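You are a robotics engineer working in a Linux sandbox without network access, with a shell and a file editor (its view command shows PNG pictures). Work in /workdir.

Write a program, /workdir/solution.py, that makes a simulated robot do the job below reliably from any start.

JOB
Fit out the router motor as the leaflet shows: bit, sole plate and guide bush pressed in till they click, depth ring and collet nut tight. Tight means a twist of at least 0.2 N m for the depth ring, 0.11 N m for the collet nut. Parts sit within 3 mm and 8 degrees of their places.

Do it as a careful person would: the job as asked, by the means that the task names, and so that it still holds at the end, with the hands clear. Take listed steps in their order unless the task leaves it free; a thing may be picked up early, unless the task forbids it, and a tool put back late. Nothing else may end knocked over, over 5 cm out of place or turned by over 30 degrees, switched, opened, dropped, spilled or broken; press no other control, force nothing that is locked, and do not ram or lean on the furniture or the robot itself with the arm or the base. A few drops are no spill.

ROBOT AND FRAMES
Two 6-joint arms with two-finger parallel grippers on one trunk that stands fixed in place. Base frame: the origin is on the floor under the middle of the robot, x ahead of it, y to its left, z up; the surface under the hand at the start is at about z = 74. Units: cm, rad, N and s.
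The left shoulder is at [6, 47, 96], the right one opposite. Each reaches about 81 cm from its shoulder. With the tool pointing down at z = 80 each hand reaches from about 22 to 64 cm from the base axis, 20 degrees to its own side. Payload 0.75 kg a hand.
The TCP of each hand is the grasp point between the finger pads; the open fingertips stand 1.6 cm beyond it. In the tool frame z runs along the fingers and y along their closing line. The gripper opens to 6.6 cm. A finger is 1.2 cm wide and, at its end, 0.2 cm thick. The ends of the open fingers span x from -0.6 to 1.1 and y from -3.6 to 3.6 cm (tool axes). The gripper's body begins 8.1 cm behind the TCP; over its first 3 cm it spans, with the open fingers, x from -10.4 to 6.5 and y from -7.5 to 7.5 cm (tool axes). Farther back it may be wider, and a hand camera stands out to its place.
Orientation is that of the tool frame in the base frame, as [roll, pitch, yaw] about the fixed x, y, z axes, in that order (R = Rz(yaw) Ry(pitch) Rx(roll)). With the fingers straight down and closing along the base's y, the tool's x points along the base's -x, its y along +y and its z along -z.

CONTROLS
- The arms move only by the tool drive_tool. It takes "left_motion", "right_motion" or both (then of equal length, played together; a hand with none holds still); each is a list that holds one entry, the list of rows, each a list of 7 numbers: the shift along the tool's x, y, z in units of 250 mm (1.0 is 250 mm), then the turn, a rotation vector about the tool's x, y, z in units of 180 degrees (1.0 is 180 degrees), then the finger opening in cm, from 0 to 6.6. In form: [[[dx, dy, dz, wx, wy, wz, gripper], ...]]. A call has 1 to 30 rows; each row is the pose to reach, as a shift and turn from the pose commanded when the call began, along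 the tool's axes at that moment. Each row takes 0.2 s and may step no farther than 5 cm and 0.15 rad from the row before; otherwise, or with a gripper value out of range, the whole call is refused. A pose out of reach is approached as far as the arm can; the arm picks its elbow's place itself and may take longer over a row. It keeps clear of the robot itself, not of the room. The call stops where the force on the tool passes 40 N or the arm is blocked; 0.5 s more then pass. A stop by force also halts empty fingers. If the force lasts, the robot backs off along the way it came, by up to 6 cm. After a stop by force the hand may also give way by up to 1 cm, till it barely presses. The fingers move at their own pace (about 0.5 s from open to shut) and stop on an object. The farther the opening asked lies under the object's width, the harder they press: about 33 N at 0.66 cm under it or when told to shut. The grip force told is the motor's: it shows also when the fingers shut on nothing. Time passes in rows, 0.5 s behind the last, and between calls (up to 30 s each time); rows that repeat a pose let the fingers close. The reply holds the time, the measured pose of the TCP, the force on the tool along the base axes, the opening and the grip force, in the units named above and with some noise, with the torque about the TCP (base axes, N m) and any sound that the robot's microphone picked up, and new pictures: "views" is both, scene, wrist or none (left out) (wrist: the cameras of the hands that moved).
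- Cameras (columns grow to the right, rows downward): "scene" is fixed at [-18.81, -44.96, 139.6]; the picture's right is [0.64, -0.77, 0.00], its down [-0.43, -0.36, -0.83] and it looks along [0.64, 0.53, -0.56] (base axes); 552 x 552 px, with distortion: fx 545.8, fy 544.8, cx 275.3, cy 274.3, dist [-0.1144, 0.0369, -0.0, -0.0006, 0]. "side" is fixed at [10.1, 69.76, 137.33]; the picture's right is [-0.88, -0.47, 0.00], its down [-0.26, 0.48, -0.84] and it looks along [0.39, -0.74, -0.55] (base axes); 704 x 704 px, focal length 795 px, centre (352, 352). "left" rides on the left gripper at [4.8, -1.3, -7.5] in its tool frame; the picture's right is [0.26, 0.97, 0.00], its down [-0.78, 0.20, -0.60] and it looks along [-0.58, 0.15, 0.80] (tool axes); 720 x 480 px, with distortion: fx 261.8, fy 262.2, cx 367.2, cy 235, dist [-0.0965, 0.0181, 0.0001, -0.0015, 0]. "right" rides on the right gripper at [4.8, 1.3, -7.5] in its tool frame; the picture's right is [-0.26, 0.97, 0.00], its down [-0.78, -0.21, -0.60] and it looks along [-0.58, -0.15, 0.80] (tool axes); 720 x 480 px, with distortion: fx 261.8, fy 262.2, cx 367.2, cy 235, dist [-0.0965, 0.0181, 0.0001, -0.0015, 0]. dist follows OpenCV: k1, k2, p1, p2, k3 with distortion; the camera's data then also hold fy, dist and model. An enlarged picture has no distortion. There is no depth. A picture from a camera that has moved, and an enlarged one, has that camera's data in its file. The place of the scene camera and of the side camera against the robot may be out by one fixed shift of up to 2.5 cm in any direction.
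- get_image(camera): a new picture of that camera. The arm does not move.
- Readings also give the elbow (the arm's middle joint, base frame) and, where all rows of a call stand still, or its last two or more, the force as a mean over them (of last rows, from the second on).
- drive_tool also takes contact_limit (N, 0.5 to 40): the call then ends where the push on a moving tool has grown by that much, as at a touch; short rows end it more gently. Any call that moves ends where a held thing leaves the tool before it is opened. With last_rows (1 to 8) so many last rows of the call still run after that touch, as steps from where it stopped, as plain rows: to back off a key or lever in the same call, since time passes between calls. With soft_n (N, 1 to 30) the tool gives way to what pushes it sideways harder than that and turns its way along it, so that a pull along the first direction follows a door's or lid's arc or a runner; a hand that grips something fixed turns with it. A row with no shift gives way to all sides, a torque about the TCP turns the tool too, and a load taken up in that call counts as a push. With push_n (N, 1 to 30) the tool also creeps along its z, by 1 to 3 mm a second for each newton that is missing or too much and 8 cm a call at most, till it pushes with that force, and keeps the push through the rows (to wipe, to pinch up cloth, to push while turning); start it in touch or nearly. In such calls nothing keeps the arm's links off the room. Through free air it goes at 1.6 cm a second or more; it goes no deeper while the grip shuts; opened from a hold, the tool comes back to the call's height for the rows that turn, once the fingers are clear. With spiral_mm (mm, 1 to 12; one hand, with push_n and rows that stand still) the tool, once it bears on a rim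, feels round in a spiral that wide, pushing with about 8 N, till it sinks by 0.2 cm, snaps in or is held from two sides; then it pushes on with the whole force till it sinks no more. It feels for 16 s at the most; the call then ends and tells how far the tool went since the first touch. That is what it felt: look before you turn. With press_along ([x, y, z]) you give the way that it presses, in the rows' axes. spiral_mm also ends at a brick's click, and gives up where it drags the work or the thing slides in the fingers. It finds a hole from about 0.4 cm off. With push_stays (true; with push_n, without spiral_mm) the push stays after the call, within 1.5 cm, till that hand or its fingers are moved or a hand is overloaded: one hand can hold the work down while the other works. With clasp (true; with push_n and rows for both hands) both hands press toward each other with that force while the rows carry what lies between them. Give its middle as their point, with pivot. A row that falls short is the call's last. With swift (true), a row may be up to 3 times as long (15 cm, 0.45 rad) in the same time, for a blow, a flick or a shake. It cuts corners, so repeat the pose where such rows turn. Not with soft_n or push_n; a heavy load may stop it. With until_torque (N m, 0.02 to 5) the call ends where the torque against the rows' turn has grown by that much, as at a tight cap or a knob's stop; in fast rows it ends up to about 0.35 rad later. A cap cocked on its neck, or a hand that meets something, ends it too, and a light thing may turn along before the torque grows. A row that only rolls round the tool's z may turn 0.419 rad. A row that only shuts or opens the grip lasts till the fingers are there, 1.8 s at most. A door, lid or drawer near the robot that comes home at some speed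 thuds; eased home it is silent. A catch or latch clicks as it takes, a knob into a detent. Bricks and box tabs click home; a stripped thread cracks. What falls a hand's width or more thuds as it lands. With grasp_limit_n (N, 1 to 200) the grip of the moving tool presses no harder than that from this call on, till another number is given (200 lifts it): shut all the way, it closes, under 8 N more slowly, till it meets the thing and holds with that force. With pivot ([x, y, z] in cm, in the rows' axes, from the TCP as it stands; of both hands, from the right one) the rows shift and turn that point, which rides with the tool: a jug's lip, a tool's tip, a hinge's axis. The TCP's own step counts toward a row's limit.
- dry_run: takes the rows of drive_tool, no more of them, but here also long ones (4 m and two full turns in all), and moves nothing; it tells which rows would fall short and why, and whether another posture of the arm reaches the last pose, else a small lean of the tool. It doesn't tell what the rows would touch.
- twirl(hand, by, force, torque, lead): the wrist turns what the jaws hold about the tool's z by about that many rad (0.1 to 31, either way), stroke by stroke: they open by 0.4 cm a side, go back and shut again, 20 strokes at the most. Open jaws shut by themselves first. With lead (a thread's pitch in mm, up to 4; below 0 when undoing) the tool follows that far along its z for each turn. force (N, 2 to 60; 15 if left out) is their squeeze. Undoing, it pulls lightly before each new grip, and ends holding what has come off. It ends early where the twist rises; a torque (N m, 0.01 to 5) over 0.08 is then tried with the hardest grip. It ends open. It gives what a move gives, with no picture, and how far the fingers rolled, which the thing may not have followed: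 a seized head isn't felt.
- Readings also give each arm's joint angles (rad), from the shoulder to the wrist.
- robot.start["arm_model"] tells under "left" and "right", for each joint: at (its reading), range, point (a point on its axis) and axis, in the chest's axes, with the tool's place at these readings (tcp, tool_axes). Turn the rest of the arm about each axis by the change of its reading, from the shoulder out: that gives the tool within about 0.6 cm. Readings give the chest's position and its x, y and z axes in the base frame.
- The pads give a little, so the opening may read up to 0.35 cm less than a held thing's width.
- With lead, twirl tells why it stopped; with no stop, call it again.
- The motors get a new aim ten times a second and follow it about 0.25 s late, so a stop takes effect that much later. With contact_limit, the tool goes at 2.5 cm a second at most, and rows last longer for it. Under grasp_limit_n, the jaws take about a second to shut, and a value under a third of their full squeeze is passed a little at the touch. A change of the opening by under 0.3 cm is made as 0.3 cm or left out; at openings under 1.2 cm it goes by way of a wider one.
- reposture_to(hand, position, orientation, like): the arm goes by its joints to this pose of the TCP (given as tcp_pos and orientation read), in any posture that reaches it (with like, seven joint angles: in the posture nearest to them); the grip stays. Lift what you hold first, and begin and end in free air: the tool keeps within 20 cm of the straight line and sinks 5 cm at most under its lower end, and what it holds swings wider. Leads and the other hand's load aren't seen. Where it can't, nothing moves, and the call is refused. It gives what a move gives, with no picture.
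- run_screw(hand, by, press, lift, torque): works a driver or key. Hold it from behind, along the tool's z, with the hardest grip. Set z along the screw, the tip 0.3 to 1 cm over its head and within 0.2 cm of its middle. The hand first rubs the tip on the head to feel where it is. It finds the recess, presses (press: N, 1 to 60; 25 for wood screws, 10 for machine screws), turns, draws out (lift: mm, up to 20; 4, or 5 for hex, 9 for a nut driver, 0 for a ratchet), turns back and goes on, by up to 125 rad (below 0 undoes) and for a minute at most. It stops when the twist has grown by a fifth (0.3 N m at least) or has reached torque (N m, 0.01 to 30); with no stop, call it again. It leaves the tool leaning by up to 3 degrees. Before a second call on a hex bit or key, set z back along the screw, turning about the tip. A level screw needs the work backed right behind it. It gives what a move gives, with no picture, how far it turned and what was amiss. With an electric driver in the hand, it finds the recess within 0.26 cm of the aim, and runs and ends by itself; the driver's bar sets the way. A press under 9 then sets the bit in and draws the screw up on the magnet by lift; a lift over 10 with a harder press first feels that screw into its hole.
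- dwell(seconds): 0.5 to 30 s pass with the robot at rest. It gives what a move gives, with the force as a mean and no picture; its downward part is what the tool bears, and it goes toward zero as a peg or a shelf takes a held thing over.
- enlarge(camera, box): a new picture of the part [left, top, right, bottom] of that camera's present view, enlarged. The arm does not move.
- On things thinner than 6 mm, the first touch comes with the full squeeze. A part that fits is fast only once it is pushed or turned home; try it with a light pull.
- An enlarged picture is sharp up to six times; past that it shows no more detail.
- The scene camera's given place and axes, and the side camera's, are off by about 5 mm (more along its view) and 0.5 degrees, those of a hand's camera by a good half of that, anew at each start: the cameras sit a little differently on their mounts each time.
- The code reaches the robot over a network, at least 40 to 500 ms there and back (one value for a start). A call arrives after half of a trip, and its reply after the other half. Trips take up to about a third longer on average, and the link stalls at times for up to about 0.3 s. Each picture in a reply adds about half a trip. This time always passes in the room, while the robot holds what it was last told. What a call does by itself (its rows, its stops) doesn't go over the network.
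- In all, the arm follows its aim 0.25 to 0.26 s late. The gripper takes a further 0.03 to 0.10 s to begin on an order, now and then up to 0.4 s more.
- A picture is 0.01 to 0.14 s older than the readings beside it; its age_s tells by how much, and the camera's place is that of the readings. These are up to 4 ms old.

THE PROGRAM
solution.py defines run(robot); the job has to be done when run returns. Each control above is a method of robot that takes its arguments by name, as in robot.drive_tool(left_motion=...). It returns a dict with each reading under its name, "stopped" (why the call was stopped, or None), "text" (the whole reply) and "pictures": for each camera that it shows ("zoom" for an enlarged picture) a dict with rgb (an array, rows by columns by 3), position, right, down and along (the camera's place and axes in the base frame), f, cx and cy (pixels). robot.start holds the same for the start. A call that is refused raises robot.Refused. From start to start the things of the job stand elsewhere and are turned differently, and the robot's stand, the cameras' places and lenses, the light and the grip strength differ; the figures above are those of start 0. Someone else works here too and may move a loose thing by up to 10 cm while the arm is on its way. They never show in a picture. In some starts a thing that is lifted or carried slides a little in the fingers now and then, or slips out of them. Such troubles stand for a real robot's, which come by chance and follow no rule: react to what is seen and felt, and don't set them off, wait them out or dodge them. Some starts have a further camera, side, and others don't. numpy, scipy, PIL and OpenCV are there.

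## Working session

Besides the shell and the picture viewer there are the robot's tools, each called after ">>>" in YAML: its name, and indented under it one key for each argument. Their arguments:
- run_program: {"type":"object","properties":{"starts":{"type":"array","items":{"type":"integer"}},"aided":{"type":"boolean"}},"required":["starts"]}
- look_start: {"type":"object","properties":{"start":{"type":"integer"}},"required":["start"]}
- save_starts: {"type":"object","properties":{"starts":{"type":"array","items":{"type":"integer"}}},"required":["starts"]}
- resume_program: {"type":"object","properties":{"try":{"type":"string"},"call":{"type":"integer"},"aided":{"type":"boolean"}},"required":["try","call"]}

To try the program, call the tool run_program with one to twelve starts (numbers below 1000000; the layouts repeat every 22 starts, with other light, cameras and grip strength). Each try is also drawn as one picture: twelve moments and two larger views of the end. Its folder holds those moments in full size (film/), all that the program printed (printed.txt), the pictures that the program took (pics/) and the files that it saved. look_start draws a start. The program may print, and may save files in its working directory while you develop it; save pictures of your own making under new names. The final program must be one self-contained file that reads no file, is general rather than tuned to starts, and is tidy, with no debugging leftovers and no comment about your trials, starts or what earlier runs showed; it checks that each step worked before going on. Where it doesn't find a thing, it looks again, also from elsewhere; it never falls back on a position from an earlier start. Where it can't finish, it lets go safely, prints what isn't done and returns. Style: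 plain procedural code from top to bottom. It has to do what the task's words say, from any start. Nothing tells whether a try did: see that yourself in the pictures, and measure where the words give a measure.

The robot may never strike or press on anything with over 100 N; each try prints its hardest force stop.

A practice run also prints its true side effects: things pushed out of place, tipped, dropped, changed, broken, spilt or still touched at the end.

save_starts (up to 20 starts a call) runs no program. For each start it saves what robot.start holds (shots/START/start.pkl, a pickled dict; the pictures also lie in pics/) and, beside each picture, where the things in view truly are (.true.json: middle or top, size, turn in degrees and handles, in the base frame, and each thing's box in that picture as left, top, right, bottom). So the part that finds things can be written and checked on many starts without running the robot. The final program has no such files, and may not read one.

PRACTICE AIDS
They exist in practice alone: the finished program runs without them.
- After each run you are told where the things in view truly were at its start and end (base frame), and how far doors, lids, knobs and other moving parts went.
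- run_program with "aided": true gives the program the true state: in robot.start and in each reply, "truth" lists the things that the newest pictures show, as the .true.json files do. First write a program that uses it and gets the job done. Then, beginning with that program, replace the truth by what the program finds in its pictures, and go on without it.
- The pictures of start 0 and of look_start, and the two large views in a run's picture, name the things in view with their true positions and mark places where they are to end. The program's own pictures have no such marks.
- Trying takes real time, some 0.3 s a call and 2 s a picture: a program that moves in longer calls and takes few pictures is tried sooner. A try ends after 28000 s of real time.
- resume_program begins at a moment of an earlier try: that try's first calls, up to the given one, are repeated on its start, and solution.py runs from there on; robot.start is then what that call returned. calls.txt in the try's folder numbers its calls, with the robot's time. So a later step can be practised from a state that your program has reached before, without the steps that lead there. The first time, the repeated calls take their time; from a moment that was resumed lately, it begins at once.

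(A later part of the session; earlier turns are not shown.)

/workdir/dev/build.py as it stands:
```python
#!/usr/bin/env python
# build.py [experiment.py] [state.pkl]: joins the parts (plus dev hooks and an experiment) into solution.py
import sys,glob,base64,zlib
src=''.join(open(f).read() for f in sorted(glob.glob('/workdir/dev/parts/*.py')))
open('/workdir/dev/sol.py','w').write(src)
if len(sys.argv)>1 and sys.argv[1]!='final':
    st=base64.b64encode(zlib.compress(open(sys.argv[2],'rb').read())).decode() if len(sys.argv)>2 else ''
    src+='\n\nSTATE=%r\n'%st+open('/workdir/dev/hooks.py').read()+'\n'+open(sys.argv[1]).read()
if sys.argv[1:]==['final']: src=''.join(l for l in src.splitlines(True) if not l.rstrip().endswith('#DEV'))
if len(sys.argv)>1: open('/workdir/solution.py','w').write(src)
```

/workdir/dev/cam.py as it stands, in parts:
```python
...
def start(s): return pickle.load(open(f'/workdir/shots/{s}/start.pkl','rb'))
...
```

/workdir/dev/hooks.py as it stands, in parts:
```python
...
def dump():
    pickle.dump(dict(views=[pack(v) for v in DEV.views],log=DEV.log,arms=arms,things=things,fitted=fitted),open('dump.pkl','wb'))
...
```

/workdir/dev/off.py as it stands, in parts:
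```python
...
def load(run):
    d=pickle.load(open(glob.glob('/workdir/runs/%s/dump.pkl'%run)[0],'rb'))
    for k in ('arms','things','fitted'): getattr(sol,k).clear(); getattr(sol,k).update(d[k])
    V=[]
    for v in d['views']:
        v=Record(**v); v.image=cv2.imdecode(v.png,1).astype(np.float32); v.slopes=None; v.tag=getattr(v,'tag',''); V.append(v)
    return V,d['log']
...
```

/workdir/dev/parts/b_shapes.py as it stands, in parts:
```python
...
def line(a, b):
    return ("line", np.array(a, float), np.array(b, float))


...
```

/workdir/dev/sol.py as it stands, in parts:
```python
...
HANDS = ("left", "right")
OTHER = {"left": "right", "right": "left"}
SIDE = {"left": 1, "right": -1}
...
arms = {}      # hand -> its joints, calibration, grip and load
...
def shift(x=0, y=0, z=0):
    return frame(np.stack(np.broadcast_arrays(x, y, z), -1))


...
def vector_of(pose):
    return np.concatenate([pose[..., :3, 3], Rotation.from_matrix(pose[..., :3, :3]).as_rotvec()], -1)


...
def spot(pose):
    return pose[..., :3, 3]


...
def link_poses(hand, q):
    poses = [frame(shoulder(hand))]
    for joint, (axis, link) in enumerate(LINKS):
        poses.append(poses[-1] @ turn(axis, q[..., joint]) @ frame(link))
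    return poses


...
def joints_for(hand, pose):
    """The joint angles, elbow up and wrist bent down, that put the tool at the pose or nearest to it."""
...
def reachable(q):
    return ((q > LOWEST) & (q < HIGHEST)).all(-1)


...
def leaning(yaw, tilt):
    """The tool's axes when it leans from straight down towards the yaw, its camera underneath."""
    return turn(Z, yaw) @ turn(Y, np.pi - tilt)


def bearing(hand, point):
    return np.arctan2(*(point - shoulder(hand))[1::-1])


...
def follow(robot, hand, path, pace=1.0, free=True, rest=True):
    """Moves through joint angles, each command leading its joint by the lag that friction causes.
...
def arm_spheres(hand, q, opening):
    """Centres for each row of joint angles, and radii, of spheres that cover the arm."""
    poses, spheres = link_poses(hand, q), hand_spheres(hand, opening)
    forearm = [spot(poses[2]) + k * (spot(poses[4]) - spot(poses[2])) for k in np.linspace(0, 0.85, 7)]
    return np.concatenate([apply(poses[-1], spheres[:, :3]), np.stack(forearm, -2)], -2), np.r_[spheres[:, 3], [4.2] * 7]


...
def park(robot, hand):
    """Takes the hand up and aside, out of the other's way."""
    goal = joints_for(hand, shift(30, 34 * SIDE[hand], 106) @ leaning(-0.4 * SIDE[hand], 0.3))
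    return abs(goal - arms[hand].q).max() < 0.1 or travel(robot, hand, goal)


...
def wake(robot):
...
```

```bash
cd /workdir/runs && cut -c1-230 033_start3/printed.txt | head -150
```

```text
[35 t=74 r=53] calibrated [47.84 -1.06 73.89  0.    0.    0.  ]
[72 t=117 r=86] survey {'leaflet': [70.24, 3.35, 0.0], 'wall': [79.4, 0.0, 0.0], 'block': [50.07, -21.21, 9.9], 'sole': [48.63, 31.05, 15.2], 'ring': [49.33, 15.29, -0.0], 'base': [33.74, 6.16, -117.6], 'nut': [63.89, -34.65, -0.0
[72 t=117 r=86] PLAN ring (np.float64(0.6), 'left', 'tilt 45', '')
[74 t=125 r=89] look 0.27 [ 0.26 -0.88  1.97  0.    0.   -0.  ]
[113 t=172 r=124] survey {'leaflet': [70.24, 3.35, 0.0], 'wall': [79.4, 0.0, 0.0], 'rest': [48.63, 31.05, 15.2], 'block': [50.05, -21.21, 9.9], 'sole': [48.55, 30.93, 15.4], 'ring': [53.87, 11.31, -0.0], 'base': [33.65, 5.95, -117
[113 t=172 r=124] PLAN ring (np.float64(0.5), 'left', 'tilt 50', '')
[115 t=179 r=128] look 0.66 [-0.1   0.11  0.2   0.    0.   -0.  ]
[117 t=181 r=129] look 0.70 [ 0.02  0.04  0.    0.    0.   -0.  ]
[126 t=190 r=133] gripped 5.81 32.9 [-0.11  0.14  0.   -0.2   0.1   0.5 ]
[128 t=192 r=135] load 0.75 (0.75) open 5.81 slip [-0.01  0.28  0.   -0.2   0.2  -0.  ] at  []
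[128 t=192 r=135] insert ring left [0.797] heading 349 True
[132 t=203 r=143] load 0.71 (0.71) open 5.81 slip [ 0.06 -0.02 -0.14 -0.1   0.2   0.  ] at [ 0.02 -0.17  9.12 -0.3   0.3  -9.8 ] [(0.78, array([-0.1 ,  0.03,  0.13])), (0.77, array([ 0.01, -0.11,  0.11]))]
[135 t=206 r=146] load 0.70 (0.70) open 5.81 slip [ 0.03 -0.02  0.02  0.2  -0.1  -0.  ] at [-0.07  0.02  6.37  0.1   0.2  -9.8 ] [(0.75, array([-0.05,  0.03,  0.08])), (0.78, array([ 0.  , -0.04,  0.05]))]
[145 t=215 r=152] short -0.06 [[2.0, 6.0, 5.0, 3.0, 1.0, -3.0, -2.0, -2.0, 1.0], [11.0, -3.0, -5.0, -5.0, -5.0, -5.0, -6.0, -7.0, -5.0]] [-0.3  0.3 -0.3]
[165 t=232 r=162] height 0.58 [ 0.4 -0.1  0.5]
[167 t=232 r=163] load 0.62 (0.62) open 5.81 slip [ 0.03 -0.03  0.   -0.2  -0.2   0.  ] at [ 0.02 -0.02  0.58 -0.2  -0.2  -9.7 ] [(0.83, array([-0.03,  0.03,  0.09])), (0.81, array([0.01, 0.  , 0.02]))]
[170 t=236 r=166] locate ring right 0.62 [ 0.01 -0.02  0.6  -0.   -0.   -0.  ] 0.79 [-0.01 -0.03  0.06]
[170 t=236 r=166] checkpoint ring_on
[171 t=240 r=168] stroke right [ 40. 105. -10.]
[173 t=243 r=170] locate ring right 0.62 [ 0.01 -0.04  0.63 -0.    0.2  -0.  ] 0.83 [0.04 0.02 0.05]
[182 t=260 r=179] open 5.71: 0.12 0.06 0.10 0.13 0.09 open 5.69
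[186 t=267 r=184] locate ring right 0.61 [ 0.01 -0.03  0.53  0.1  -0.1  -0.  ] 0.82 [0.01 0.03 0.08]
[198 t=286 r=193] open 5.80: -0.01 0.06 0.09 0.11 0.08 open 5.80
[202 t=293 r=197] locate ring right 0.61 [ 0.   -0.04  0.44 -0.   -0.   -0.  ] 0.82 [0.01 0.01 0.1 ]
[217 t=314 r=208] open 5.71: 0.09 0.05 0.05 0.05 0.10 open 5.71
[221 t=322 r=212] locate ring right 0.62 [ 0.01 -0.03  0.34  0.1   0.1  -0.  ] 0.82 [0.03 0.02 0.08]
[233 t=341 r=222] open 5.80: 0.10 0.03 0.09 0.04 0.08 open 5.72
[237 t=348 r=226] locate ring right 0.60 [ 0.   -0.04  0.24 -0.1   0.2  -0.  ] 0.83 [0.02 0.02 0.07]
[252 t=369 r=236] open 5.76: 0.09 0.04 -0.09 0.09 0.09 open 5.72
[256 t=376 r=241] locate ring right 0.60 [ 0.   -0.05  0.16 -0.1   0.1  -0.  ] 0.82 [0.03 0.03 0.07]
[276 t=405 r=257] open 5.79: -0.03 0.02 0.07 0.09 0.10 0.01 0.05 0.12 0.18 0.24 open 5.73
[280 t=413 r=261] locate ring right 0.63 [-0.01 -0.03  0.05  0.    0.2  -0.  ] 0.82 [0.01 0.03 0.06]
[290 t=426 r=268] open 5.79: 0.30 0.33 0.66 open 5.71
[294 t=430 r=271] locate ring right 0.63 [ 0.   -0.03  0.05  0.2   0.   -0.  ] 0.82 [0.02 0.04 0.08]
[305 t=441 r=276] open 5.69: 0.82 open 5.69
[308 t=445 r=278] checkpoint ring
[308 t=445 r=278] PLAN collet (np.float64(1.3), 'right', 'tilt 35', '')
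   [309 drive_tool t=446.6] stopped in row 3 (right hand): the force on the tool passed its limit at 47 N (the readings are from after the stop); the commanded pose is now the measured one ['stopped in row 3 (right hand): the forc
[310 t=447 r=279] PLAN collet (np.float64(1.3), 'right', 'tilt 35', '')
   [311 drive_tool t=449.6] stopped in row 4 (right hand): the held thing left the tool; the commanded pose is now the measured one ['stopped in row 4 (right hand): the held thing left the tool; the commanded pose is now the measu
[312 t=450 r=281] PLAN collet (np.float64(1.3), 'right', 'tilt 35', '')
[314 t=454 r=283] look 0.82 [ 0.15 -0.05  0.05  0.    0.    0.  ]
[316 t=456 r=284] look 0.80 [-0.   -0.03  0.04  0.    0.   -0.  ]
[327 t=467 r=288] gripped 1.07 33.0 [-0.02 -0.06 -0.08 -0.2   0.2  -0.1 ]
[329 t=469 r=291] load 0.83 (0.83) open 1.07 slip [-0.06 -0.1  -0.    0.2  -0.4  -0.  ] at  []
[329 t=469 r=291] insert collet right [0.978] heading 80 True
[333 t=477 r=297] load 0.79 (0.79) open 1.07 slip [-0.08  0.02 -0.06 -0.   -0.2   0.  ] at [-0.1  -0.28  2.76 -0.1   0.3  80.2 ] [(0.76, array([-0.1 ,  0.1 ,  0.05])), (0.75, array([-0.02, -0.01,  0.1 ]))]
[336 t=479 r=300] load 0.78 (0.78) open 1.07 slip [0.02 0.01 0.01 0.   0.   0.  ] at [-0.06 -0.14  2.56 -0.2   0.4  80.2 ] [(0.77, array([-0.12,  0.1 ,  0.06])), (0.76, array([-0.01,  0.01,  0.11]))]
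[349 t=491 r=306] short -0.07 [[-5.0, -7.0, -4.0, -2.0, 2.0, 3.0, 2.0, 2.0, 2.0, 5.0], [4.0, 3.0, -5.0, -5.0, -3.0, -3.0, -2.0, -5.0, -5.0, 0.0]] [-2.9 -1.5 -2.8]
[351 t=493 r=308] height 0.46 [-3.5 -2.1 -1.5]
[353 t=493 r=310] load 0.81 (0.81) open 1.07 slip [-0.03 -0.01 -0.01  0.    1.   -0.  ] at [ 0.01 -0.05  0.45 -0.9   1.2  79.9 ] [(0.73, array([-0.11,  0.07,  0.05])), (0.73, array([ 0.01, -0.01,  0.09]))]
[356 t=498 r=313] locate collet left 0.83 [-0.01 -0.    0.    0.3   0.1   0.  ] 0.72 [-0.12  0.08  0.05]
[356 t=498 r=313] checkpoint collet_on
[356 t=498 r=313] checkpoint collet
[356 t=498 r=313] PLAN nut (np.float64(0.6), 'right', 'tilt 50', '')
[359 t=506 r=316] look 0.77 [-0.3   0.01  0.25  0.    0.    0.  ]
[361 t=508 r=318] look 0.72 [-0.04  0.01 -0.05  0.    0.   -0.  ]
[371 t=519 r=322] gripped 2.54 32.7 [ 0.02 -0.05 -0.07 -0.1   0.1  -0.6 ]
[373 t=521 r=324] load 0.64 (0.64) open 2.54 slip [ 0.28 -0.06 -0.07  0.1  -0.3  -0.  ] at  []
[373 t=521 r=324] insert nut right [0.71] heading 101 True
[377 t=529 r=332] load 0.66 (0.66) open 2.54 slip [ 0.08 -0.01 -0.06  0.    0.1  -0.  ] at [  0.03   0.11   2.84  -0.4    0.3  100.1 ] [(0.71, array([-0.05, -0.02,  0.04])), (0.77, array([ 0.02, -0.  ,  0.09]))]
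[380 t=532 r=335] load 0.64 (0.64) open 2.54 slip [ 0.07  0.03 -0.01  0.3  -0.5  -0.  ] at [ -0.02  -0.07   2.38   0.3    0.4  100.1 ] [(0.72, array([-0.08, -0.01,  0.05])), (0.72, array([ 0.01, -0.05,  0.12]))]
[395 t=545 r=343] short -0.00 [[5.0, 4.0, 1.0, -3.0, -8.0, -13.0, 5.0, 5.0, 7.0, 5.0], [10.0, 9.0, 7.0, 1.0, -2.0, -3.0, 5.0, 8.0, 5.0, 3.0]] [1.7 1.1 0. ]
[397 t=547 r=345] height 0.34 [2.2 2.4 1.2]
[399 t=547 r=347] load 0.65 (0.65) open 2.52 slip [-0.01 -0.02  0.02  0.   -0.3  -0.  ] at [-0.02  0.02  0.36  0.4  -0.   99.8 ] [(0.73, array([-0.16, -0.  ,  0.07])), (0.71, array([ 0.02, -0.04,  0.12]))]
[402 t=552 r=350] locate nut left 0.69 [ 0.   -0.    0.37  0.1  -0.2  -0.  ] 0.74 [-0.16  0.    0.06]
[402 t=552 r=350] checkpoint nut_on
[403 t=556 r=351] stroke right [ 45. 105. -10.]
[405 t=558 r=353] locate nut right 0.69 [ 0.02 -0.02  0.38  0.1  -0.4  -0.  ] 0.72 [ 0.02 -0.03  0.12]
[421 t=580 r=365] open 2.51: 0.06 -0.09 0.07 0.07 0.10 open 2.50
[425 t=587 r=368] locate nut right 0.74 [-0.02  0.01  0.33  0.2   0.4  -0.  ] 0.72 [ 0.02 -0.05  0.14]
[437 t=605 r=377] open 2.57: 0.12 0.03 0.07 0.01 0.12 open 2.55
[441 t=613 r=381] locate nut right 0.75 [ 0.    0.    0.29  0.2  -0.1  -0.  ] 0.72 [ 0.01 -0.05  0.13]
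[454 t=632 r=391] open 2.59: -0.05 0.02 -0.09 0.06 0.03 open 2.59
[458 t=640 r=395] locate nut right 0.69 [ 0.02 -0.02  0.26  0.1  -0.4  -0.  ] 0.71 [ 0.02 -0.04  0.1 ]
[473 t=660 r=405] open 2.56: 0.08 0.03 0.11 0.10 0.03 open 2.56
[477 t=668 r=409] locate nut right 0.69 [-0.02 -0.03  0.23 -0.    0.5  -0.  ] 0.73 [ 0.02 -0.03  0.12]
[487 t=685 r=419] open 2.51: 0.07 -0.02 0.06 0.06 0.09 open 2.50
[491 t=692 r=423] locate nut right 0.75 [-0.02  0.01  0.17  0.2   0.3  -0.  ] 0.71 [ 0.01 -0.03  0.15]
[505 t=712 r=435] open 2.50: 0.09 0.01 0.00 0.08 0.01 open 2.50
[509 t=719 r=439] locate nut right 0.76 [ 0.   -0.    0.14  0.2  -0.1  -0.  ] 0.71 [ 0.02 -0.04  0.13]
[523 t=739 r=449] open 2.57: 0.05 0.03 0.07 0.08 0.07 open 2.48
[527 t=747 r=454] locate nut right 0.71 [-0.02 -0.02  0.1   0.    0.5  -0.  ] 0.72 [ 0.02 -0.04  0.11]
[539 t=766 r=465] open 2.57: 0.06 0.06 -0.02 0.08 0.06 open 2.48
[543 t=774 r=469] locate nut right 0.73 [ 0.01  0.02  0.06  0.3  -0.4  -0.  ] 0.72 [ 0.02 -0.03  0.12]
[561 t=802 r=485] open 2.56: 0.09 0.10 0.00 -0.04 -0.03 0.01 0.06 0.03 0.08 0.03 0.07 0.08 open 2.48
[565 t=810 r=488] locate nut right 0.75 [-0.01  0.01  0.02  0.2   0.2  -0.  ] 0.71 [ 0.02 -0.04  0.12]
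[581 t=834 r=502] open 2.57: -0.02 0.09 0.08 0.08 -0.03 0.09 0.03 0.05 0.01 0.45 open 2.50
[585 t=840 r=506] locate nut right 0.68 [ 0.02 -0.02  0.01  0.1  -0.4  -0.  ] 0.71 [ 0.03 -0.04  0.12]
[593 t=850 r=510] open 2.54: 0.34 0.43 open 2.51
[596 t=854 r=512] checkpoint nut
[596 t=854 r=512] PLAN bit (np.float64(0.0), 'right', 'tilt 35', '')
[598 t=858 r=514] look 0.79 [0.09 0.01 0.06 0.   0.   0.  ]
[600 t=860 r=516] look 0.78 [ 0.06 -0.01  0.01  0.    0.    0.  ]
[609 t=870 r=519] gripped 0.86 32.9 [-0.04 -0.03 -0.03 -0.1   0.1  -0.2 ]
[611 t=872 r=521] load 0.78 (0.78) open 0.86 slip [ 0.08 -0.03  0.04  0.5  -0.3   0.  ] at  []
[611 t=872 r=521] insert bit right [0.013] heading 31 True
[615 t=881 r=528] load 0.67 (0.67) open 0.86 slip [-0.14  0.04  0.01 -0.1  -0.    0.  ] at [-0.11 -0.14  4.15 -0.4   0.4  30.1 ] [(0.75, array([-0.08,  0.23,  0.13])), (0.7, array([-0.11, -0.05,  0.22]))]
[618 t=883 r=530] load 0.69 (0.69) open 0.86 slip [-0.05 -0.03  0.06 -0.1   0.1   0.  ] at [-0.1  -0.14  3.82 -0.4   0.2  30.  ] [(0.73, array([-0.08,  0.23,  0.13])), (0.7, array([-0.09, -0.02,  0.19]))]
[629 t=893 r=536] short -0.12 [[1.0, 3.0, 3.0, 2.0, 0.0, 2.0, 2.0, -2.0, -1.0, 4.0], [-2.0, 1.0, 1.0, -1.0, -3.0, -2.0, -1.0, -5.0, -2.0, 7.0]] [-1.1 -1.8 -2.1]
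[641 t=903 r=542] height 0.65 [-1.3 -1.1 -1.5]
[643 t=903 r=544] load 0.82 (0.79) open 0.86 slip [ 0.02  0.01 -0.2  -0.2  -0.1   0.  ] at [ 0.03  0.07  0.45  0.1  -0.4  29.9 ] [(0.7, array([-0.03,  0.11,  0.08])), (0.72, array([-0.07, -0.03,  0.12]))]
[646 t=907 r=546] locate bit left 0.74 [ 0.02 -0.    0.46 -0.2   0.    0.  ] 0.71 [-0.02  0.11  0.08]
[646 t=907 r=546] checkpoint bit_on
[646 t=907 r=546] press bit right -1.7209925491017257 29.999999999999993 clicks 0
[649 t=915 r=549] locate bit right 0.80 [-0.07 -0.02  0.53 -0.8   0.8   0.  ] 0.71 [-0.06 -0.01  0.14]
   [677 drive_tool t=939.2] None ['heard: snap']
[677 t=939 r=561] pressed 19.0 [-0.7 -1.7  9.7] sunk 0.56
[680 t=942 r=563] locate bit right 0.81 [-0.03  0.02 -0.13  0.6   0.2  -0.  ] 0.73 [-0.07 -0.01  0.14]
[680 t=942 r=563] checkpoint bit
[680 t=942 r=564] PLAN base (np.float64(0.7), 'left', 'tilt 58', '')
[682 t=947 r=566] look 0.77 [-0.06  0.14  0.09  0.    0.   -0.  ]
[684 t=949 r=568] look 0.74 [-0.05 -0.01  0.02  0.    0.    0.1 ]
[696 t=961 r=573] gripped 5.75 33.2 [ 0.05 -0.    0.11  0.3   0.4  -0.3 ]
[698 t=963 r=575] load 0.63 (0.63) open 5.75 slip [ 0.72  0.16  0.05  0.5   1.1  -1.4 ] at  []
[698 t=963 r=576] insert base left [0.983] heading 3 True
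[704 t=980 r=589] load 0.78 (0.78) open 5.75 slip [ 0.49 -0.04 -0.16 -0.8  -0.3   1.  ] at [ 0.11 -0.09 11.64 -0.3   0.3   1.  ] [(0.65, array([-0.06, -0.04,  0.05])), (0.77, array([-0.02, -0.07,  0.06]))]
[707 t=983 r=593] load 0.73 (0.73) open 5.75 slip [-0.04 -0.02  0.01 -0.4   0.1   0.4 ] at [-0.39 -0.12  4.81 -0.4   0.6   0.  ] [(0.78, array([-0.09, -0.02,  0.09])), (0.8, array([ 0.02, -0.07,  0.08]))]
[718 t=994 r=599] short -0.03 [[17.0, 7.0, 8.0, 8.0, 10.0, 4.0, 5.0, 4.0, 3.0, 4.0], [21.0, 13.0, 6.0, 5.0, 6.0, 1.0, 1.0, -0.0, -1.0, -0.0]] [1.1 0.7 0.1]
[733 t=1006 r=607] height 0.06 [ 2.  -0.6 -0.1]
[735 t=1006 r=609] load 0.74 (0.74) open 5.75 slip [ 0.04 -0.01  0.    0.4  -0.3   0.  ] at [-0.04  0.05  0.07  0.3  -0.1   0.5 ] [(0.77, array([-0.12,  0.02,  0.07])), (0.81, array([-0.02, -0.02,  0.07]))]
[738 t=1011 r=612] locate base right 0.79 [-0.02  0.02  0.14 -0.2  -0.2   0.  ] 0.78 [ 0.   -0.08  0.02]
[738 t=1011 r=612] checkpoint base_on
[738 t=1011 r=612] checkpoint base
[738 t=1011 r=612] PLAN shield (np.float64(0.8), 'right', 'tilt 30', '')
[741 t=1021 r=617] look 0.80 [-0.09  0.07 -0.05  0.    0.    0.1 ]
[743 t=1023 r=618] look 0.76 [ 0.03  0.05  0.03  0.    0.   -0.  ]
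[753 t=1033 r=622] gripped 0.18 33.7 [-0.03  0.01 -0.05  0.2  -0.2   0.3 ]
[755 t=1035 r=624] load 0.83 (0.83) open 0.18 slip [-0.08 -0.06 -0.03 -0.2   0.7   0.  ] at  []
[755 t=1035 r=624] insert shield right [0.581] heading 90 True
[759 t=1045 r=632] load 0.75 (0.75) open 0.18 slip [ 0.12 -0.08  0.14  0.5   0.1  -0.3 ] at [ 0.08 -0.19  6.34  0.1   0.5  -0.5 ] [(0.7, array([-0.08,  0.02,  0.04])), (0.68, array([-0.08,  0.05,  0.04]))]
[762 t=1047 r=635] load 0.73 (0.73) open 0.18 slip [ 0.02  0.03 -0.    0.1  -0.1   0.  ] at [ 0.05  0.07  6.31  0.   -0.3  -0.1 ] [(0.69, array([-0.08,  0.02,  0.04])), (0.67, array([-0.05,  0.07,  0.05]))]
[777 t=1061 r=643] short -0.07 [[3.0, -2.0, -7.0, -5.0, 2.0, 3.0, 3.0, 2.0, 2.0, -2.0], [4.0, 0.0, 1.0, -0.0, 1.0, 1.0, -0.0, -2.0, -2.0, -3.0]] [ 1.7  0.2 -0.1]
[797 t=1077 r=656] height 0.76 [-1.6  0.  -1.1]
[799 t=1077 r=658] load 0.81 (0.81) open 0.18 slip [-0.07  0.02 -0.01  0.2  -0.4   0.7 ] at [ 0.    0.02  0.75  0.4  -1.1   0.7 ] [(0.78, array([-0.04,  0.01,  0.05])), (0.66, array([-0.03,  0.04,  0.07]))]
[802 t=1082 r=661] locate shield left 0.83 [ 0.11 -0.    0.05 -0.1  -2.5   0.  ] 0.74 [-0.04  0.01  0.06]
[802 t=1082 r=661] checkpoint shield_on
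[802 t=1082 r=661] checkpoint shield
[802 t=1082 r=661] PLAN sole (np.float64(2.3), 'left', 'tilt 40', '')
[805 t=1092 r=666] look 0.80 [-0.12 -0.06  0.22  0.    0.   -0.3 ]
[807 t=1094 r=668] look 0.77 [-0.01  0.01  0.02  0.    0.   -0.  ]
[817 t=1104 r=672] gripped 5.69 33.2 [ 0.03  0.01  0.05 -0.1   0.4   0.3 ]
[819 t=1106 r=674] load 0.80 (0.80) open 5.69 slip [-0.16  0.01  0.02 -0.2   0.2   0.1 ] at  []
[819 t=1106 r=674] insert sole left [0.831] heading 270 True
[823 t=1115 r=681] load 0.76 (0.76) open 5.69 slip [ 0.07 -0.12 -0.12 -0.1   0.2  -0.2 ] at [ -0.1    0.08   2.66  -0.3   -1.2  179.7 ] [(0.59, array([ 0.02, -0.04,  0.15])), (0.73, array([-0.06,  0.01,  0.07]))]
[826 t=1118 r=684] load 0.76 (0.76) open 5.69 slip [-0.05 -0.01 -0.01  0.2  -0.3   0.  ] at [ -0.08   0.01   0.98   0.7   -0.6  179.9 ] [(0.57, array([ 0.  , -0.07,  0.15])), (0.74, array([-0.05,  0.01,  0.08]))]
[828 t=1121 r=686] short -0.04 [[4.0], [0.0]] [ 3.1 -0.7  1.8]
[830 t=1121 r=689] load 0.75 (0.75) open 5.69 slip [ 0.01  0.04 -0.02 -0.    0.2  -0.1 ] at [  -0.01   -0.04    0.15    0.5     0.4  -180.  ] [(0.7, array([ 0.01, -0.06,  0.12])), (0.76, array([-0.08,  0.01,  0.09]))]
[833 t=1126 r=691] locate sole right 0.78 [-0.02 -0.02  0.14  0.1  -0.3  -0.  ] 0.75 [-0.06  0.02  0.1 ]
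[833 t=1126 r=691] checkpoint sole_on
```

View /workdir/runs/033_start1/film.png

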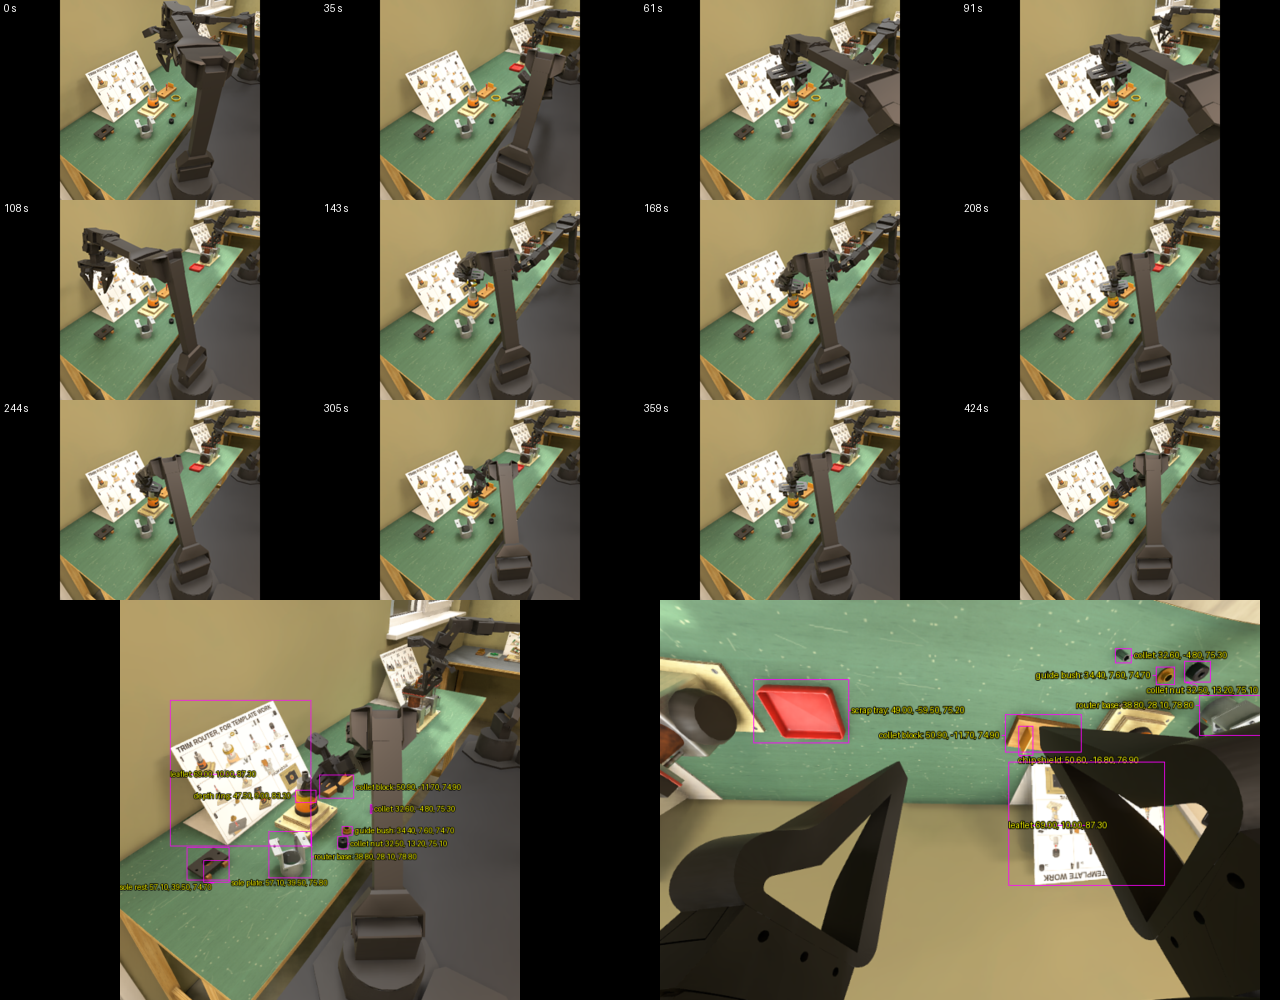

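View /workdir/runs/033_start4/film.png

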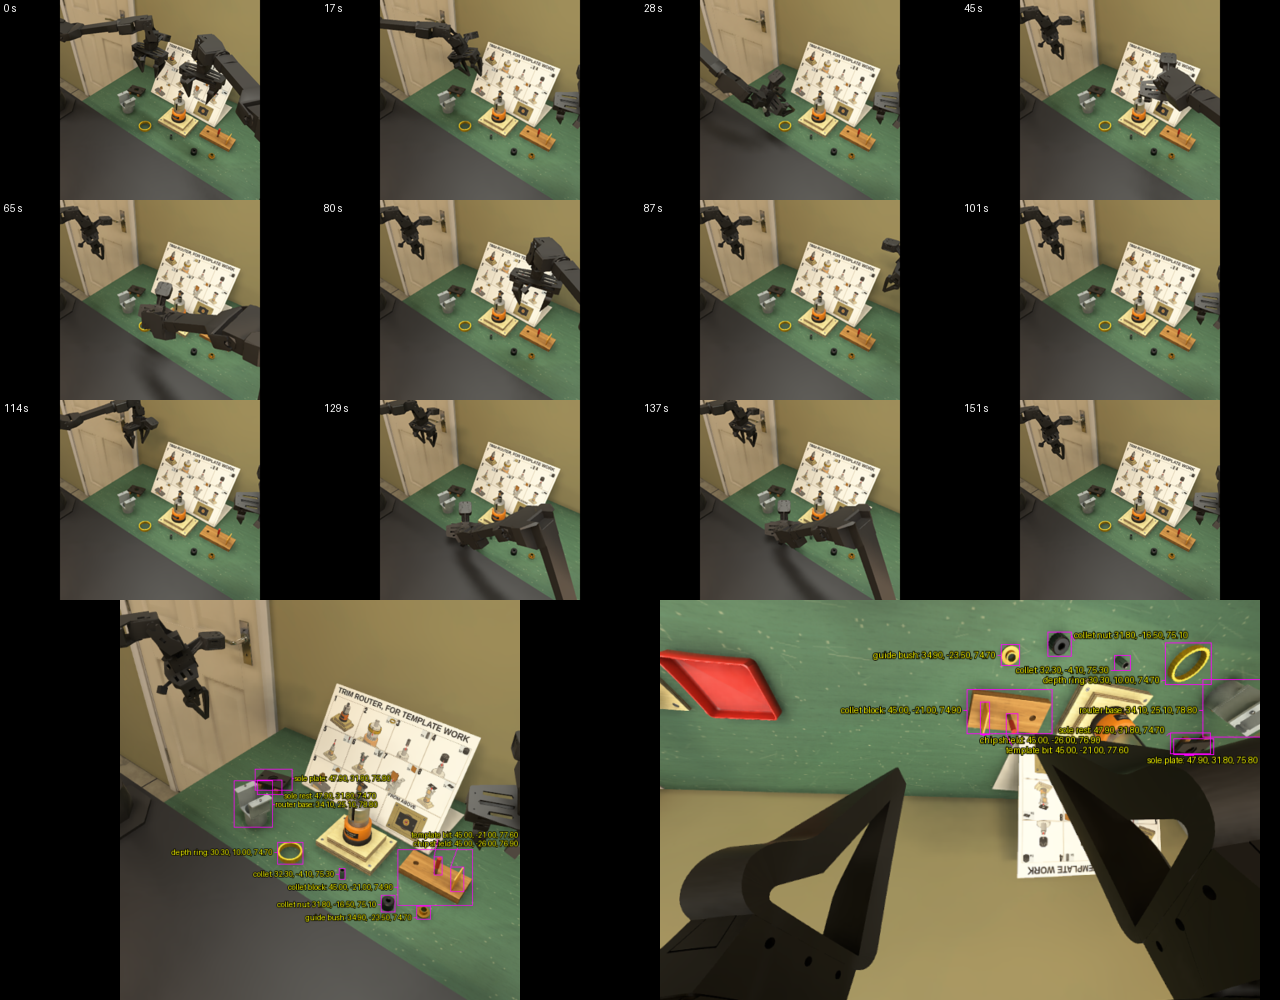

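```bash
cd /workdir/dev && python - <<'E'
from off import *
for run in ('033_start4','033_start2'):
    V,log=load(run)
    S=[l for l in log if l['kind']=='send']
    for l in S[-10:-6]:
        h=l['hand']
        for tag,q in (('cmd',l['cmd'][-1]),('got',l['q'])):
            P=link_poses(h,q); print(run,l['call'],h,tag,q.round(2),'elbow',spot(P[2]).round(1),'wrist',spot(P[4]).round(1),'tcp',spot(P[6]).round(1),'z',P[6][:3,2].round(2))
E
python - <<'E'
import pickle
s=pickle.load(open('/workdir/shots/0/start.pkl','rb')); print(s.keys()); print(s['text'][:1500])
E
```

```text
033_start4 69 left cmd [-0.24 -0.22  1.81  0.06  1.27 -0.24] elbow [  5.2  47.2 126.6] wrist [ 34.3  40.2 126.1] tcp [ 40.   40.  106.9] z [ 0.28 -0.01 -0.96]
033_start4 69 left got [-0.24 -0.21  1.82  0.06  1.27 -0.24] elbow [  5.5  47.1 126.6] wrist [ 34.6  40.1 125.5] tcp [ 39.9  39.9 106.2] z [ 0.26 -0.01 -0.96]
033_start4 73 right cmd [ 1.38  0.71  1.66 -1.56  0.5   2.04] elbow [ 10.7 -23.4 114.9] wrist [14.7 -2.8 93.4] tcp [26.5  7.2 80.8] z [ 0.59  0.5  -0.63]
033_start4 73 right got [ 1.4   0.56  1.84 -1.58  0.51  2.08] elbow [  9.6 -26.3 118.2] wrist [13.1 -6.5 95.9] tcp [24.7  3.4 83. ] z [ 0.58  0.49 -0.65]
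033_start4 75 right cmd [ 1.38  0.71  1.66 -1.56  0.5   2.04] elbow [ 10.7 -23.4 114.9] wrist [14.7 -2.8 93.4] tcp [26.5  7.2 80.8] z [ 0.59  0.5  -0.63]
033_start4 75 right got [ 1.4   0.57  1.83 -1.57  0.51  2.08] elbow [  9.6 -26.1 118. ] wrist [13.1 -6.1 95.9] tcp [24.8  3.8 83.1] z [ 0.58  0.5  -0.64]
033_start4 77 right cmd [ 1.38  0.71  1.66 -1.56  0.5   2.04] elbow [ 10.7 -23.4 114.9] wrist [14.7 -2.8 93.4] tcp [26.5  7.2 80.8] z [ 0.59  0.5  -0.63]
033_start4 77 right got [ 1.4   0.58  1.82 -1.57  0.51  2.08] elbow [  9.7 -26.  117.9] wrist [13.2 -5.9 95.9] tcp [24.9  4.1 83.1] z [ 0.58  0.5  -0.64]
033_start2 281 right cmd [ 0.65  0.84  1.04  0.74  1.03 -1.47] elbow [ 26.9 -31.2 111.7] wrist [ 49.8 -13.9 102.9] tcp [47.7 -1.  87.7] z [-0.1   0.64 -0.76]
033_start2 281 right got [ 0.65  0.88  1.04  0.73  1.03 -1.47] elbow [ 27.4 -30.8 110.6] wrist [ 49.9 -13.8 100.3] tcp [47.3 -1.5 84.8] z [-0.13  0.62 -0.78]
033_start2 283 left cmd [-1.48  0.72  1.57  1.12  0.92 -2.01] elbow [  8.2  22.8 114.6] wrist [10.2  0.4 94.8] tcp [24.9 -2.8 81.7] z [ 0.74 -0.16 -0.66]
033_start2 283 left got [-1.44  0.68  1.59  1.07  0.94 -1.93] elbow [  9.   23.6 115.5] wrist [11.8  1.  96. ] tcp [26.4 -1.2 82.4] z [ 0.73 -0.11 -0.68]
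033_start2 285 left cmd [-1.48  0.72  1.57  1.12  0.92 -2.01] elbow [  8.2  22.8 114.6] wrist [10.2  0.4 94.8] tcp [24.9 -2.8 81.7] z [ 0.74 -0.16 -0.66]
033_start2 285 left got [-1.45  0.68  1.59  1.08  0.93 -1.94] elbow [  8.8  23.6 115.5] wrist [11.6  1.  95.9] tcp [26.1 -1.4 82.5] z [ 0.73 -0.12 -0.67]
033_start2 287 left cmd [-1.48  0.72  1.57  1.12  0.92 -2.01] elbow [  8.2  22.8 114.6] wrist [10.2  0.4 94.8] tcp [24.9 -2.8 81.7] z [ 0.74 -0.16 -0.66]
033_start2 287 left got [-1.45  0.68  1.59  1.08  0.93 -1.95] elbow [  8.8  23.6 115.5] wrist [11.5  1.  95.9] tcp [26.  -1.6 82.4] z [ 0.73 -0.13 -0.68]
dict_keys(['stopped', 'text', 'time', 'left_tcp_pos', 'left_orientation', 'left_force', 'left_torque', 'left_opening', 'left_grasp_force', 'left_joint angles', 'left_elbow', 'right_tcp_pos', 'right_orientation', 'right_force', 'right_torque', 'right_opening', 'right_grasp_force', 'right_joint angles', 'right_elbow', 'chest position', 'chest axes', 'pictures', 'arm_model'])
time: 0.0
left_tcp_pos: [28.69, 4.31, 104.14]
left_orientation: [3.129, -0.007, 3.142]
left_force: [0.3, 0.2, 0.3]
left_torque: [0.02, 0.02, -0.01]
left_opening: 6.6
left_grasp_force: 0.1
left_joint angles: [1.082, 0.469, 0.0, 0.963, 0.0, 1.721, 1.08]
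left_elbow: [14.88, 30.31, 119.99]
right_tcp_pos: [35.99, -26.57, 107.14]
right_orientation: [-3.135, -0.009, -3.14]
right_force: [-0.3, 0.2, 0.2]
right_torque: [0.03, 0.0, -0.01]
right_opening: 6.6
right_grasp_force: 0.0
right_joint angles: [0.599, 0.019, 0.0, 1.51, -0.002, 1.625, 0.597]
right_elbow: [11.41, -43.31, 125.89]
chest position: [0.0, 0.0, 96.01]
chest axes: [[1.0, 0.0, 0.0], [0.0, 1.0, 0.0], [0.0, 0.0, 1.0]]
```

```bash
cd /workdir/dev && cat > x17.py <<'E'
def experiment(robot):
    wake(robot)
    rng=np.random.default_rng(0); out=[]
    R=robot.robot
    for hand in HANDS:
        park(robot,OTHER[hand])
        follow(robot,hand,joints_for(hand,(shift(32,14*SIDE[hand],104)@leaning(-.6*SIDE[hand],.6))[None]))
        a=arms[hand]; n=0
        while n<260:
            wrist=np.array([rng.uniform(4,26),SIDE[hand]*rng.uniform(-14,32),rng.uniform(84,122)])
            T=leaning(bearing(hand,wrist)+SIDE[hand]*rng.uniform(-.3,1.3),rng.uniform(.2,1.1))
            T[:3,3]=wrist+19.98*T[:3,2]
            q=joints_for(hand,T)
            if not reachable(q) or T[2,3]<75: continue
            row=(vector_of(inv(a.command)@T)/(25,25,25,np.pi,np.pi,np.pi)).tolist()+[6.6]
            r=R.dry_run(**{hand+'_motion':[[row]]}); n+=1
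            out.append((hand,q,r['text']))
            if n<6: print(wrist,r['text'][:400])
    pickle.dump(out,open('dry.pkl','wb'))
E
python build.py x17.py
```

```text
(no output)
```

>>> run_program:
  starts: [0]

```text
start 0: the program ran to its end; ended at 65 s after 526 calls; force stops 0; side effects: none; picture: runs/034_start0/film.png
truly, at the start (base frame, cm): collet middle [40.4, -30.8, 75.3], turned -179.0 degrees; router base middle [31.2, 23.5, 78.8], turned 74.0 degrees; chip shield middle [47.0, -24.8, 76.9], turned -3.0 degrees; depth ring middle [32.5, -0.5, 74.7], turned 117.0 degrees; collet nut middle [33.2, -14.2, 75.1], turned -5.0 degrees; template bit middle [47.2, -19.7, 77.6], turned -93.0 degrees; sole plate middle [47.4, 30.1, 75.8], turned -51.0 degrees; guide bush middle [31.4, -26.1, 74.7], turned -121.0 degrees; collet block middle [47.2, -19.7, 74.9], turned -93.0 degrees; leaflet middle [67.1, 4.9, 87.3], turned -96.0 degrees; sole rest middle [47.4, 30.1, 74.7], turned -51.0 degrees
truly, at the end (base frame, cm): collet middle [40.4, -30.8, 75.3], turned -179.0 degrees; router base middle [31.2, 23.5, 78.8], turned 74.0 degrees; chip shield middle [47.0, -24.8, 76.9], turned -3.0 degrees; depth ring middle [32.5, -0.5, 74.7], turned 117.0 degrees; collet nut middle [33.2, -14.2, 75.1], turned -5.0 degrees; template bit middle [47.2, -19.7, 77.6], turned -93.0 degrees; sole plate middle [47.4, 30.1, 75.8], turned -51.0 degrees; guide bush middle [31.4, -26.1, 74.7], turned -121.0 degrees; collet block middle [47.2, -19.7, 74.9], turned -93.0 degrees; sole rest middle [47.4, 30.1, 74.7], turned -51.0 degrees
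[ 24.081  13.905 111.721] every row is in reach
[  7.864  25.706 104.576] every row is in reach
[  4.623  -8.283 109.484] every row is in reach
[ 12.441  31.872 121.272] every row is in reach
[ 10.825   8.348 117.801] every row is in reach
[  4.867   4.058 102.18 ] every row is in reach
[  5.281 -15.805 116.717] every row is in reach
[ 12.868  12.36  101.657] right hand would fall short: row 1 (row 1: the arm would meet the robot's body; short by 1.4 cm and 0.0 rad; no clear posture reaches the last pose from here; it does with the tool turned by [0.349, 0.297, 0.244] rad about the base axes)
[ 25.886   6.507 108.138] every row is in reach
[20.444 -8.869 97.707] every row is in reach
[6 t=39 r=59] end
```

```bash
cd /workdir/dev && python - <<'E'
from off import *
D=pickle.load(open('/workdir/runs/034_start0/dry.pkl','rb'))
import collections
print(collections.Counter(re.sub(r'[-\d.]+','#',t)[:100] for h,q,t in D))
im=np.full((900,1500,3),255,np.uint8)
for h,q,t in D:
    w=spot(link_poses(h,q)[4]); bad='body' in t
    if 'every' not in t and not bad: continue
    y=w[1]*SIDE[h]
    c=(0,0,255) if bad else (0,160,0)
    k=int(np.clip((w[2]-84)//9.5,0,3))
    cv2.circle(im,(int(k%2*750+200+y*15),int(k//2*450+440-w[0]*15)),4,c,-1 if h=='left' else 1)
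for k in range(4):
    cv2.putText(im,'z %.0f..'%(84+9.5*k),(k%2*750+10,k//2*450+20),0,.6,(0,0,0))
    for y in range(-10,31,10): cv2.line(im,(k%2*750+200+y*15,k//2*450+30),(k%2*750+200+y*15,k//2*450+440),(200,200,200))
    for x in range(0,26,5): cv2.line(im,(k%2*750,k//2*450+440-x*15),(k%2*750+700,k//2*450+440-x*15),(200,200,200))
cv2.imwrite('/workdir/tmp/a.png',im)
E
```

```text
Counter({'every row is in reach': 427, "left hand would fall short: row # (row #: the arm would meet the robot's body; short by # cm and # r": 46, "right hand would fall short: row # (row #: the arm would meet the robot's body; short by # cm and # ": 44, "right hand would fall short: row # (row #: the arm can't take that pose from this posture; short by ": 2, "left hand would fall short: row # (row #: the arm can't take that pose from this posture; short by #": 1})
```

View /workdir/tmp/a.png

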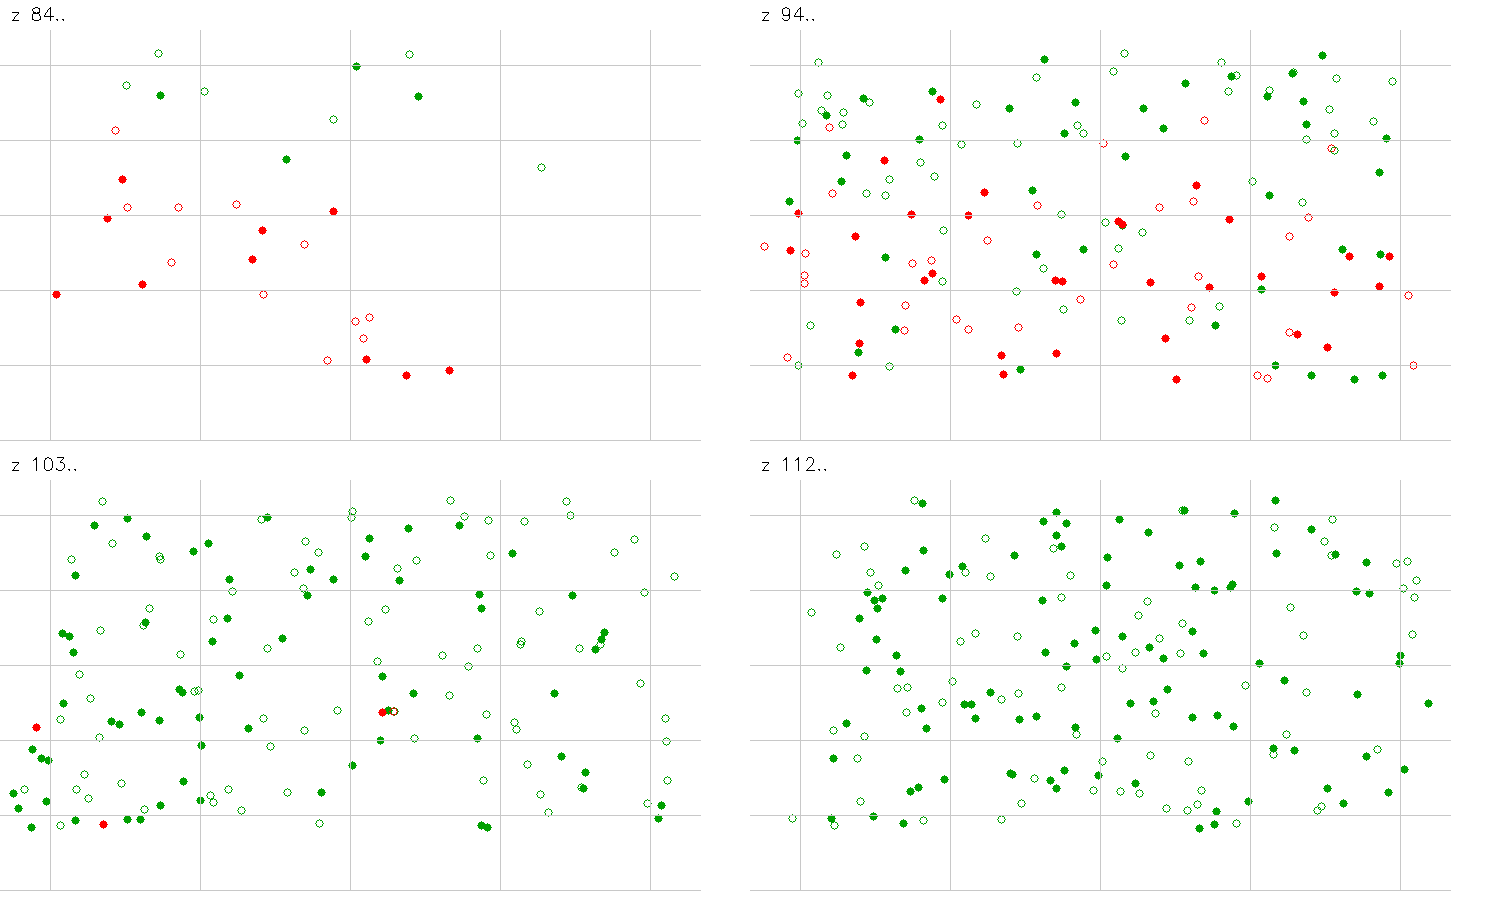

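```bash
cd /workdir/dev && python - <<'E'
from off import *
D=[(h,q,'body' in t) for h,q,t in pickle.load(open('/workdir/runs/034_start0/dry.pkl','rb')) if 'every' in t or 'body' in t]
bad=np.array([b for _,_,b in D])
S=[arm_spheres(h,q[None],6.6) for h,q,_ in D]
P=np.array([s[0][0] for s in S]); R=S[0][1]
res=[]
for X0 in np.arange(14,32,.5):
  for Z0 in np.arange(72,96,.5):
    g=(np.maximum(P[...,0]-X0,P[...,2]-Z0)-R).min(1)
    res.append((((g<0)!=bad).sum(),X0,Z0,((g>=0)&bad).sum()))
print(sorted(res)[:10]); print([r for r in sorted(res) if r[3]==0][:6])
_,X0,Z0,_=sorted(res)[0]
G=(np.maximum(P[...,0]-X0,P[...,2]-Z0)-R); g=G.min(1)
for k in np.flatnonzero((g<0)!=bad): print(D[k][0],bad[k],g[k].round(2),G[k].argmin(),len(R),P[k,G[k].argmin()].round(1),R[G[k].argmin()])
E
```

```text
[(np.int64(7), np.float64(16.5), np.float64(84.0), np.int64(3)), (np.int64(7), np.float64(17.0), np.float64(83.5), np.int64(7)), (np.int64(7), np.float64(17.0), np.float64(84.0), np.int64(3)), (np.int64(7), np.float64(17.5), np.float64(83.5), np.int64(6)), (np.int64(7), np.float64(17.5), np.float64(84.0), np.int64(2)), (np.int64(7), np.float64(18.0), np.float64(83.5), np.int64(4)), (np.int64(8), np.float64(18.0), np.float64(84.0), np.int64(0)), (np.int64(8), np.float64(18.5), np.float64(83.5), np.int64(4)), (np.int64(8), np.float64(19.0), np.float64(83.5), np.int64(4)), (np.int64(9), np.float64(16.5), np.float64(83.5), np.int64(9))]
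[(np.int64(8), np.float64(18.0), np.float64(84.0), np.int64(0)), (np.int64(9), np.float64(18.5), np.float64(84.0), np.int64(0)), (np.int64(9), np.float64(19.0), np.float64(84.0), np.int64(0)), (np.int64(12), np.float64(18.0), np.float64(84.5), np.int64(0)), (np.int64(14), np.float64(18.5), np.float64(84.5), np.int64(0)), (np.int64(15), np.float64(19.0), np.float64(84.5), np.int64(0))]
left False -0.09 4 162 [ 12.3 -15.2  83.9] 0.0
right True 0.29 147 162 [16.9 15.4 85.7] 1.4
right False -0.14 4 162 [ 10.1 -14.7  83.9] 0.0
right True 0.56 147 162 [17.1 15.1 86. ] 1.4
right False -0.02 4 162 [12.9 16.  84. ] 0.0
right True 0.05 146 162 [17.6 10.8 85.5] 1.4
right False -0.14 148 162 [12.6 -6.7 85.3] 1.4
```

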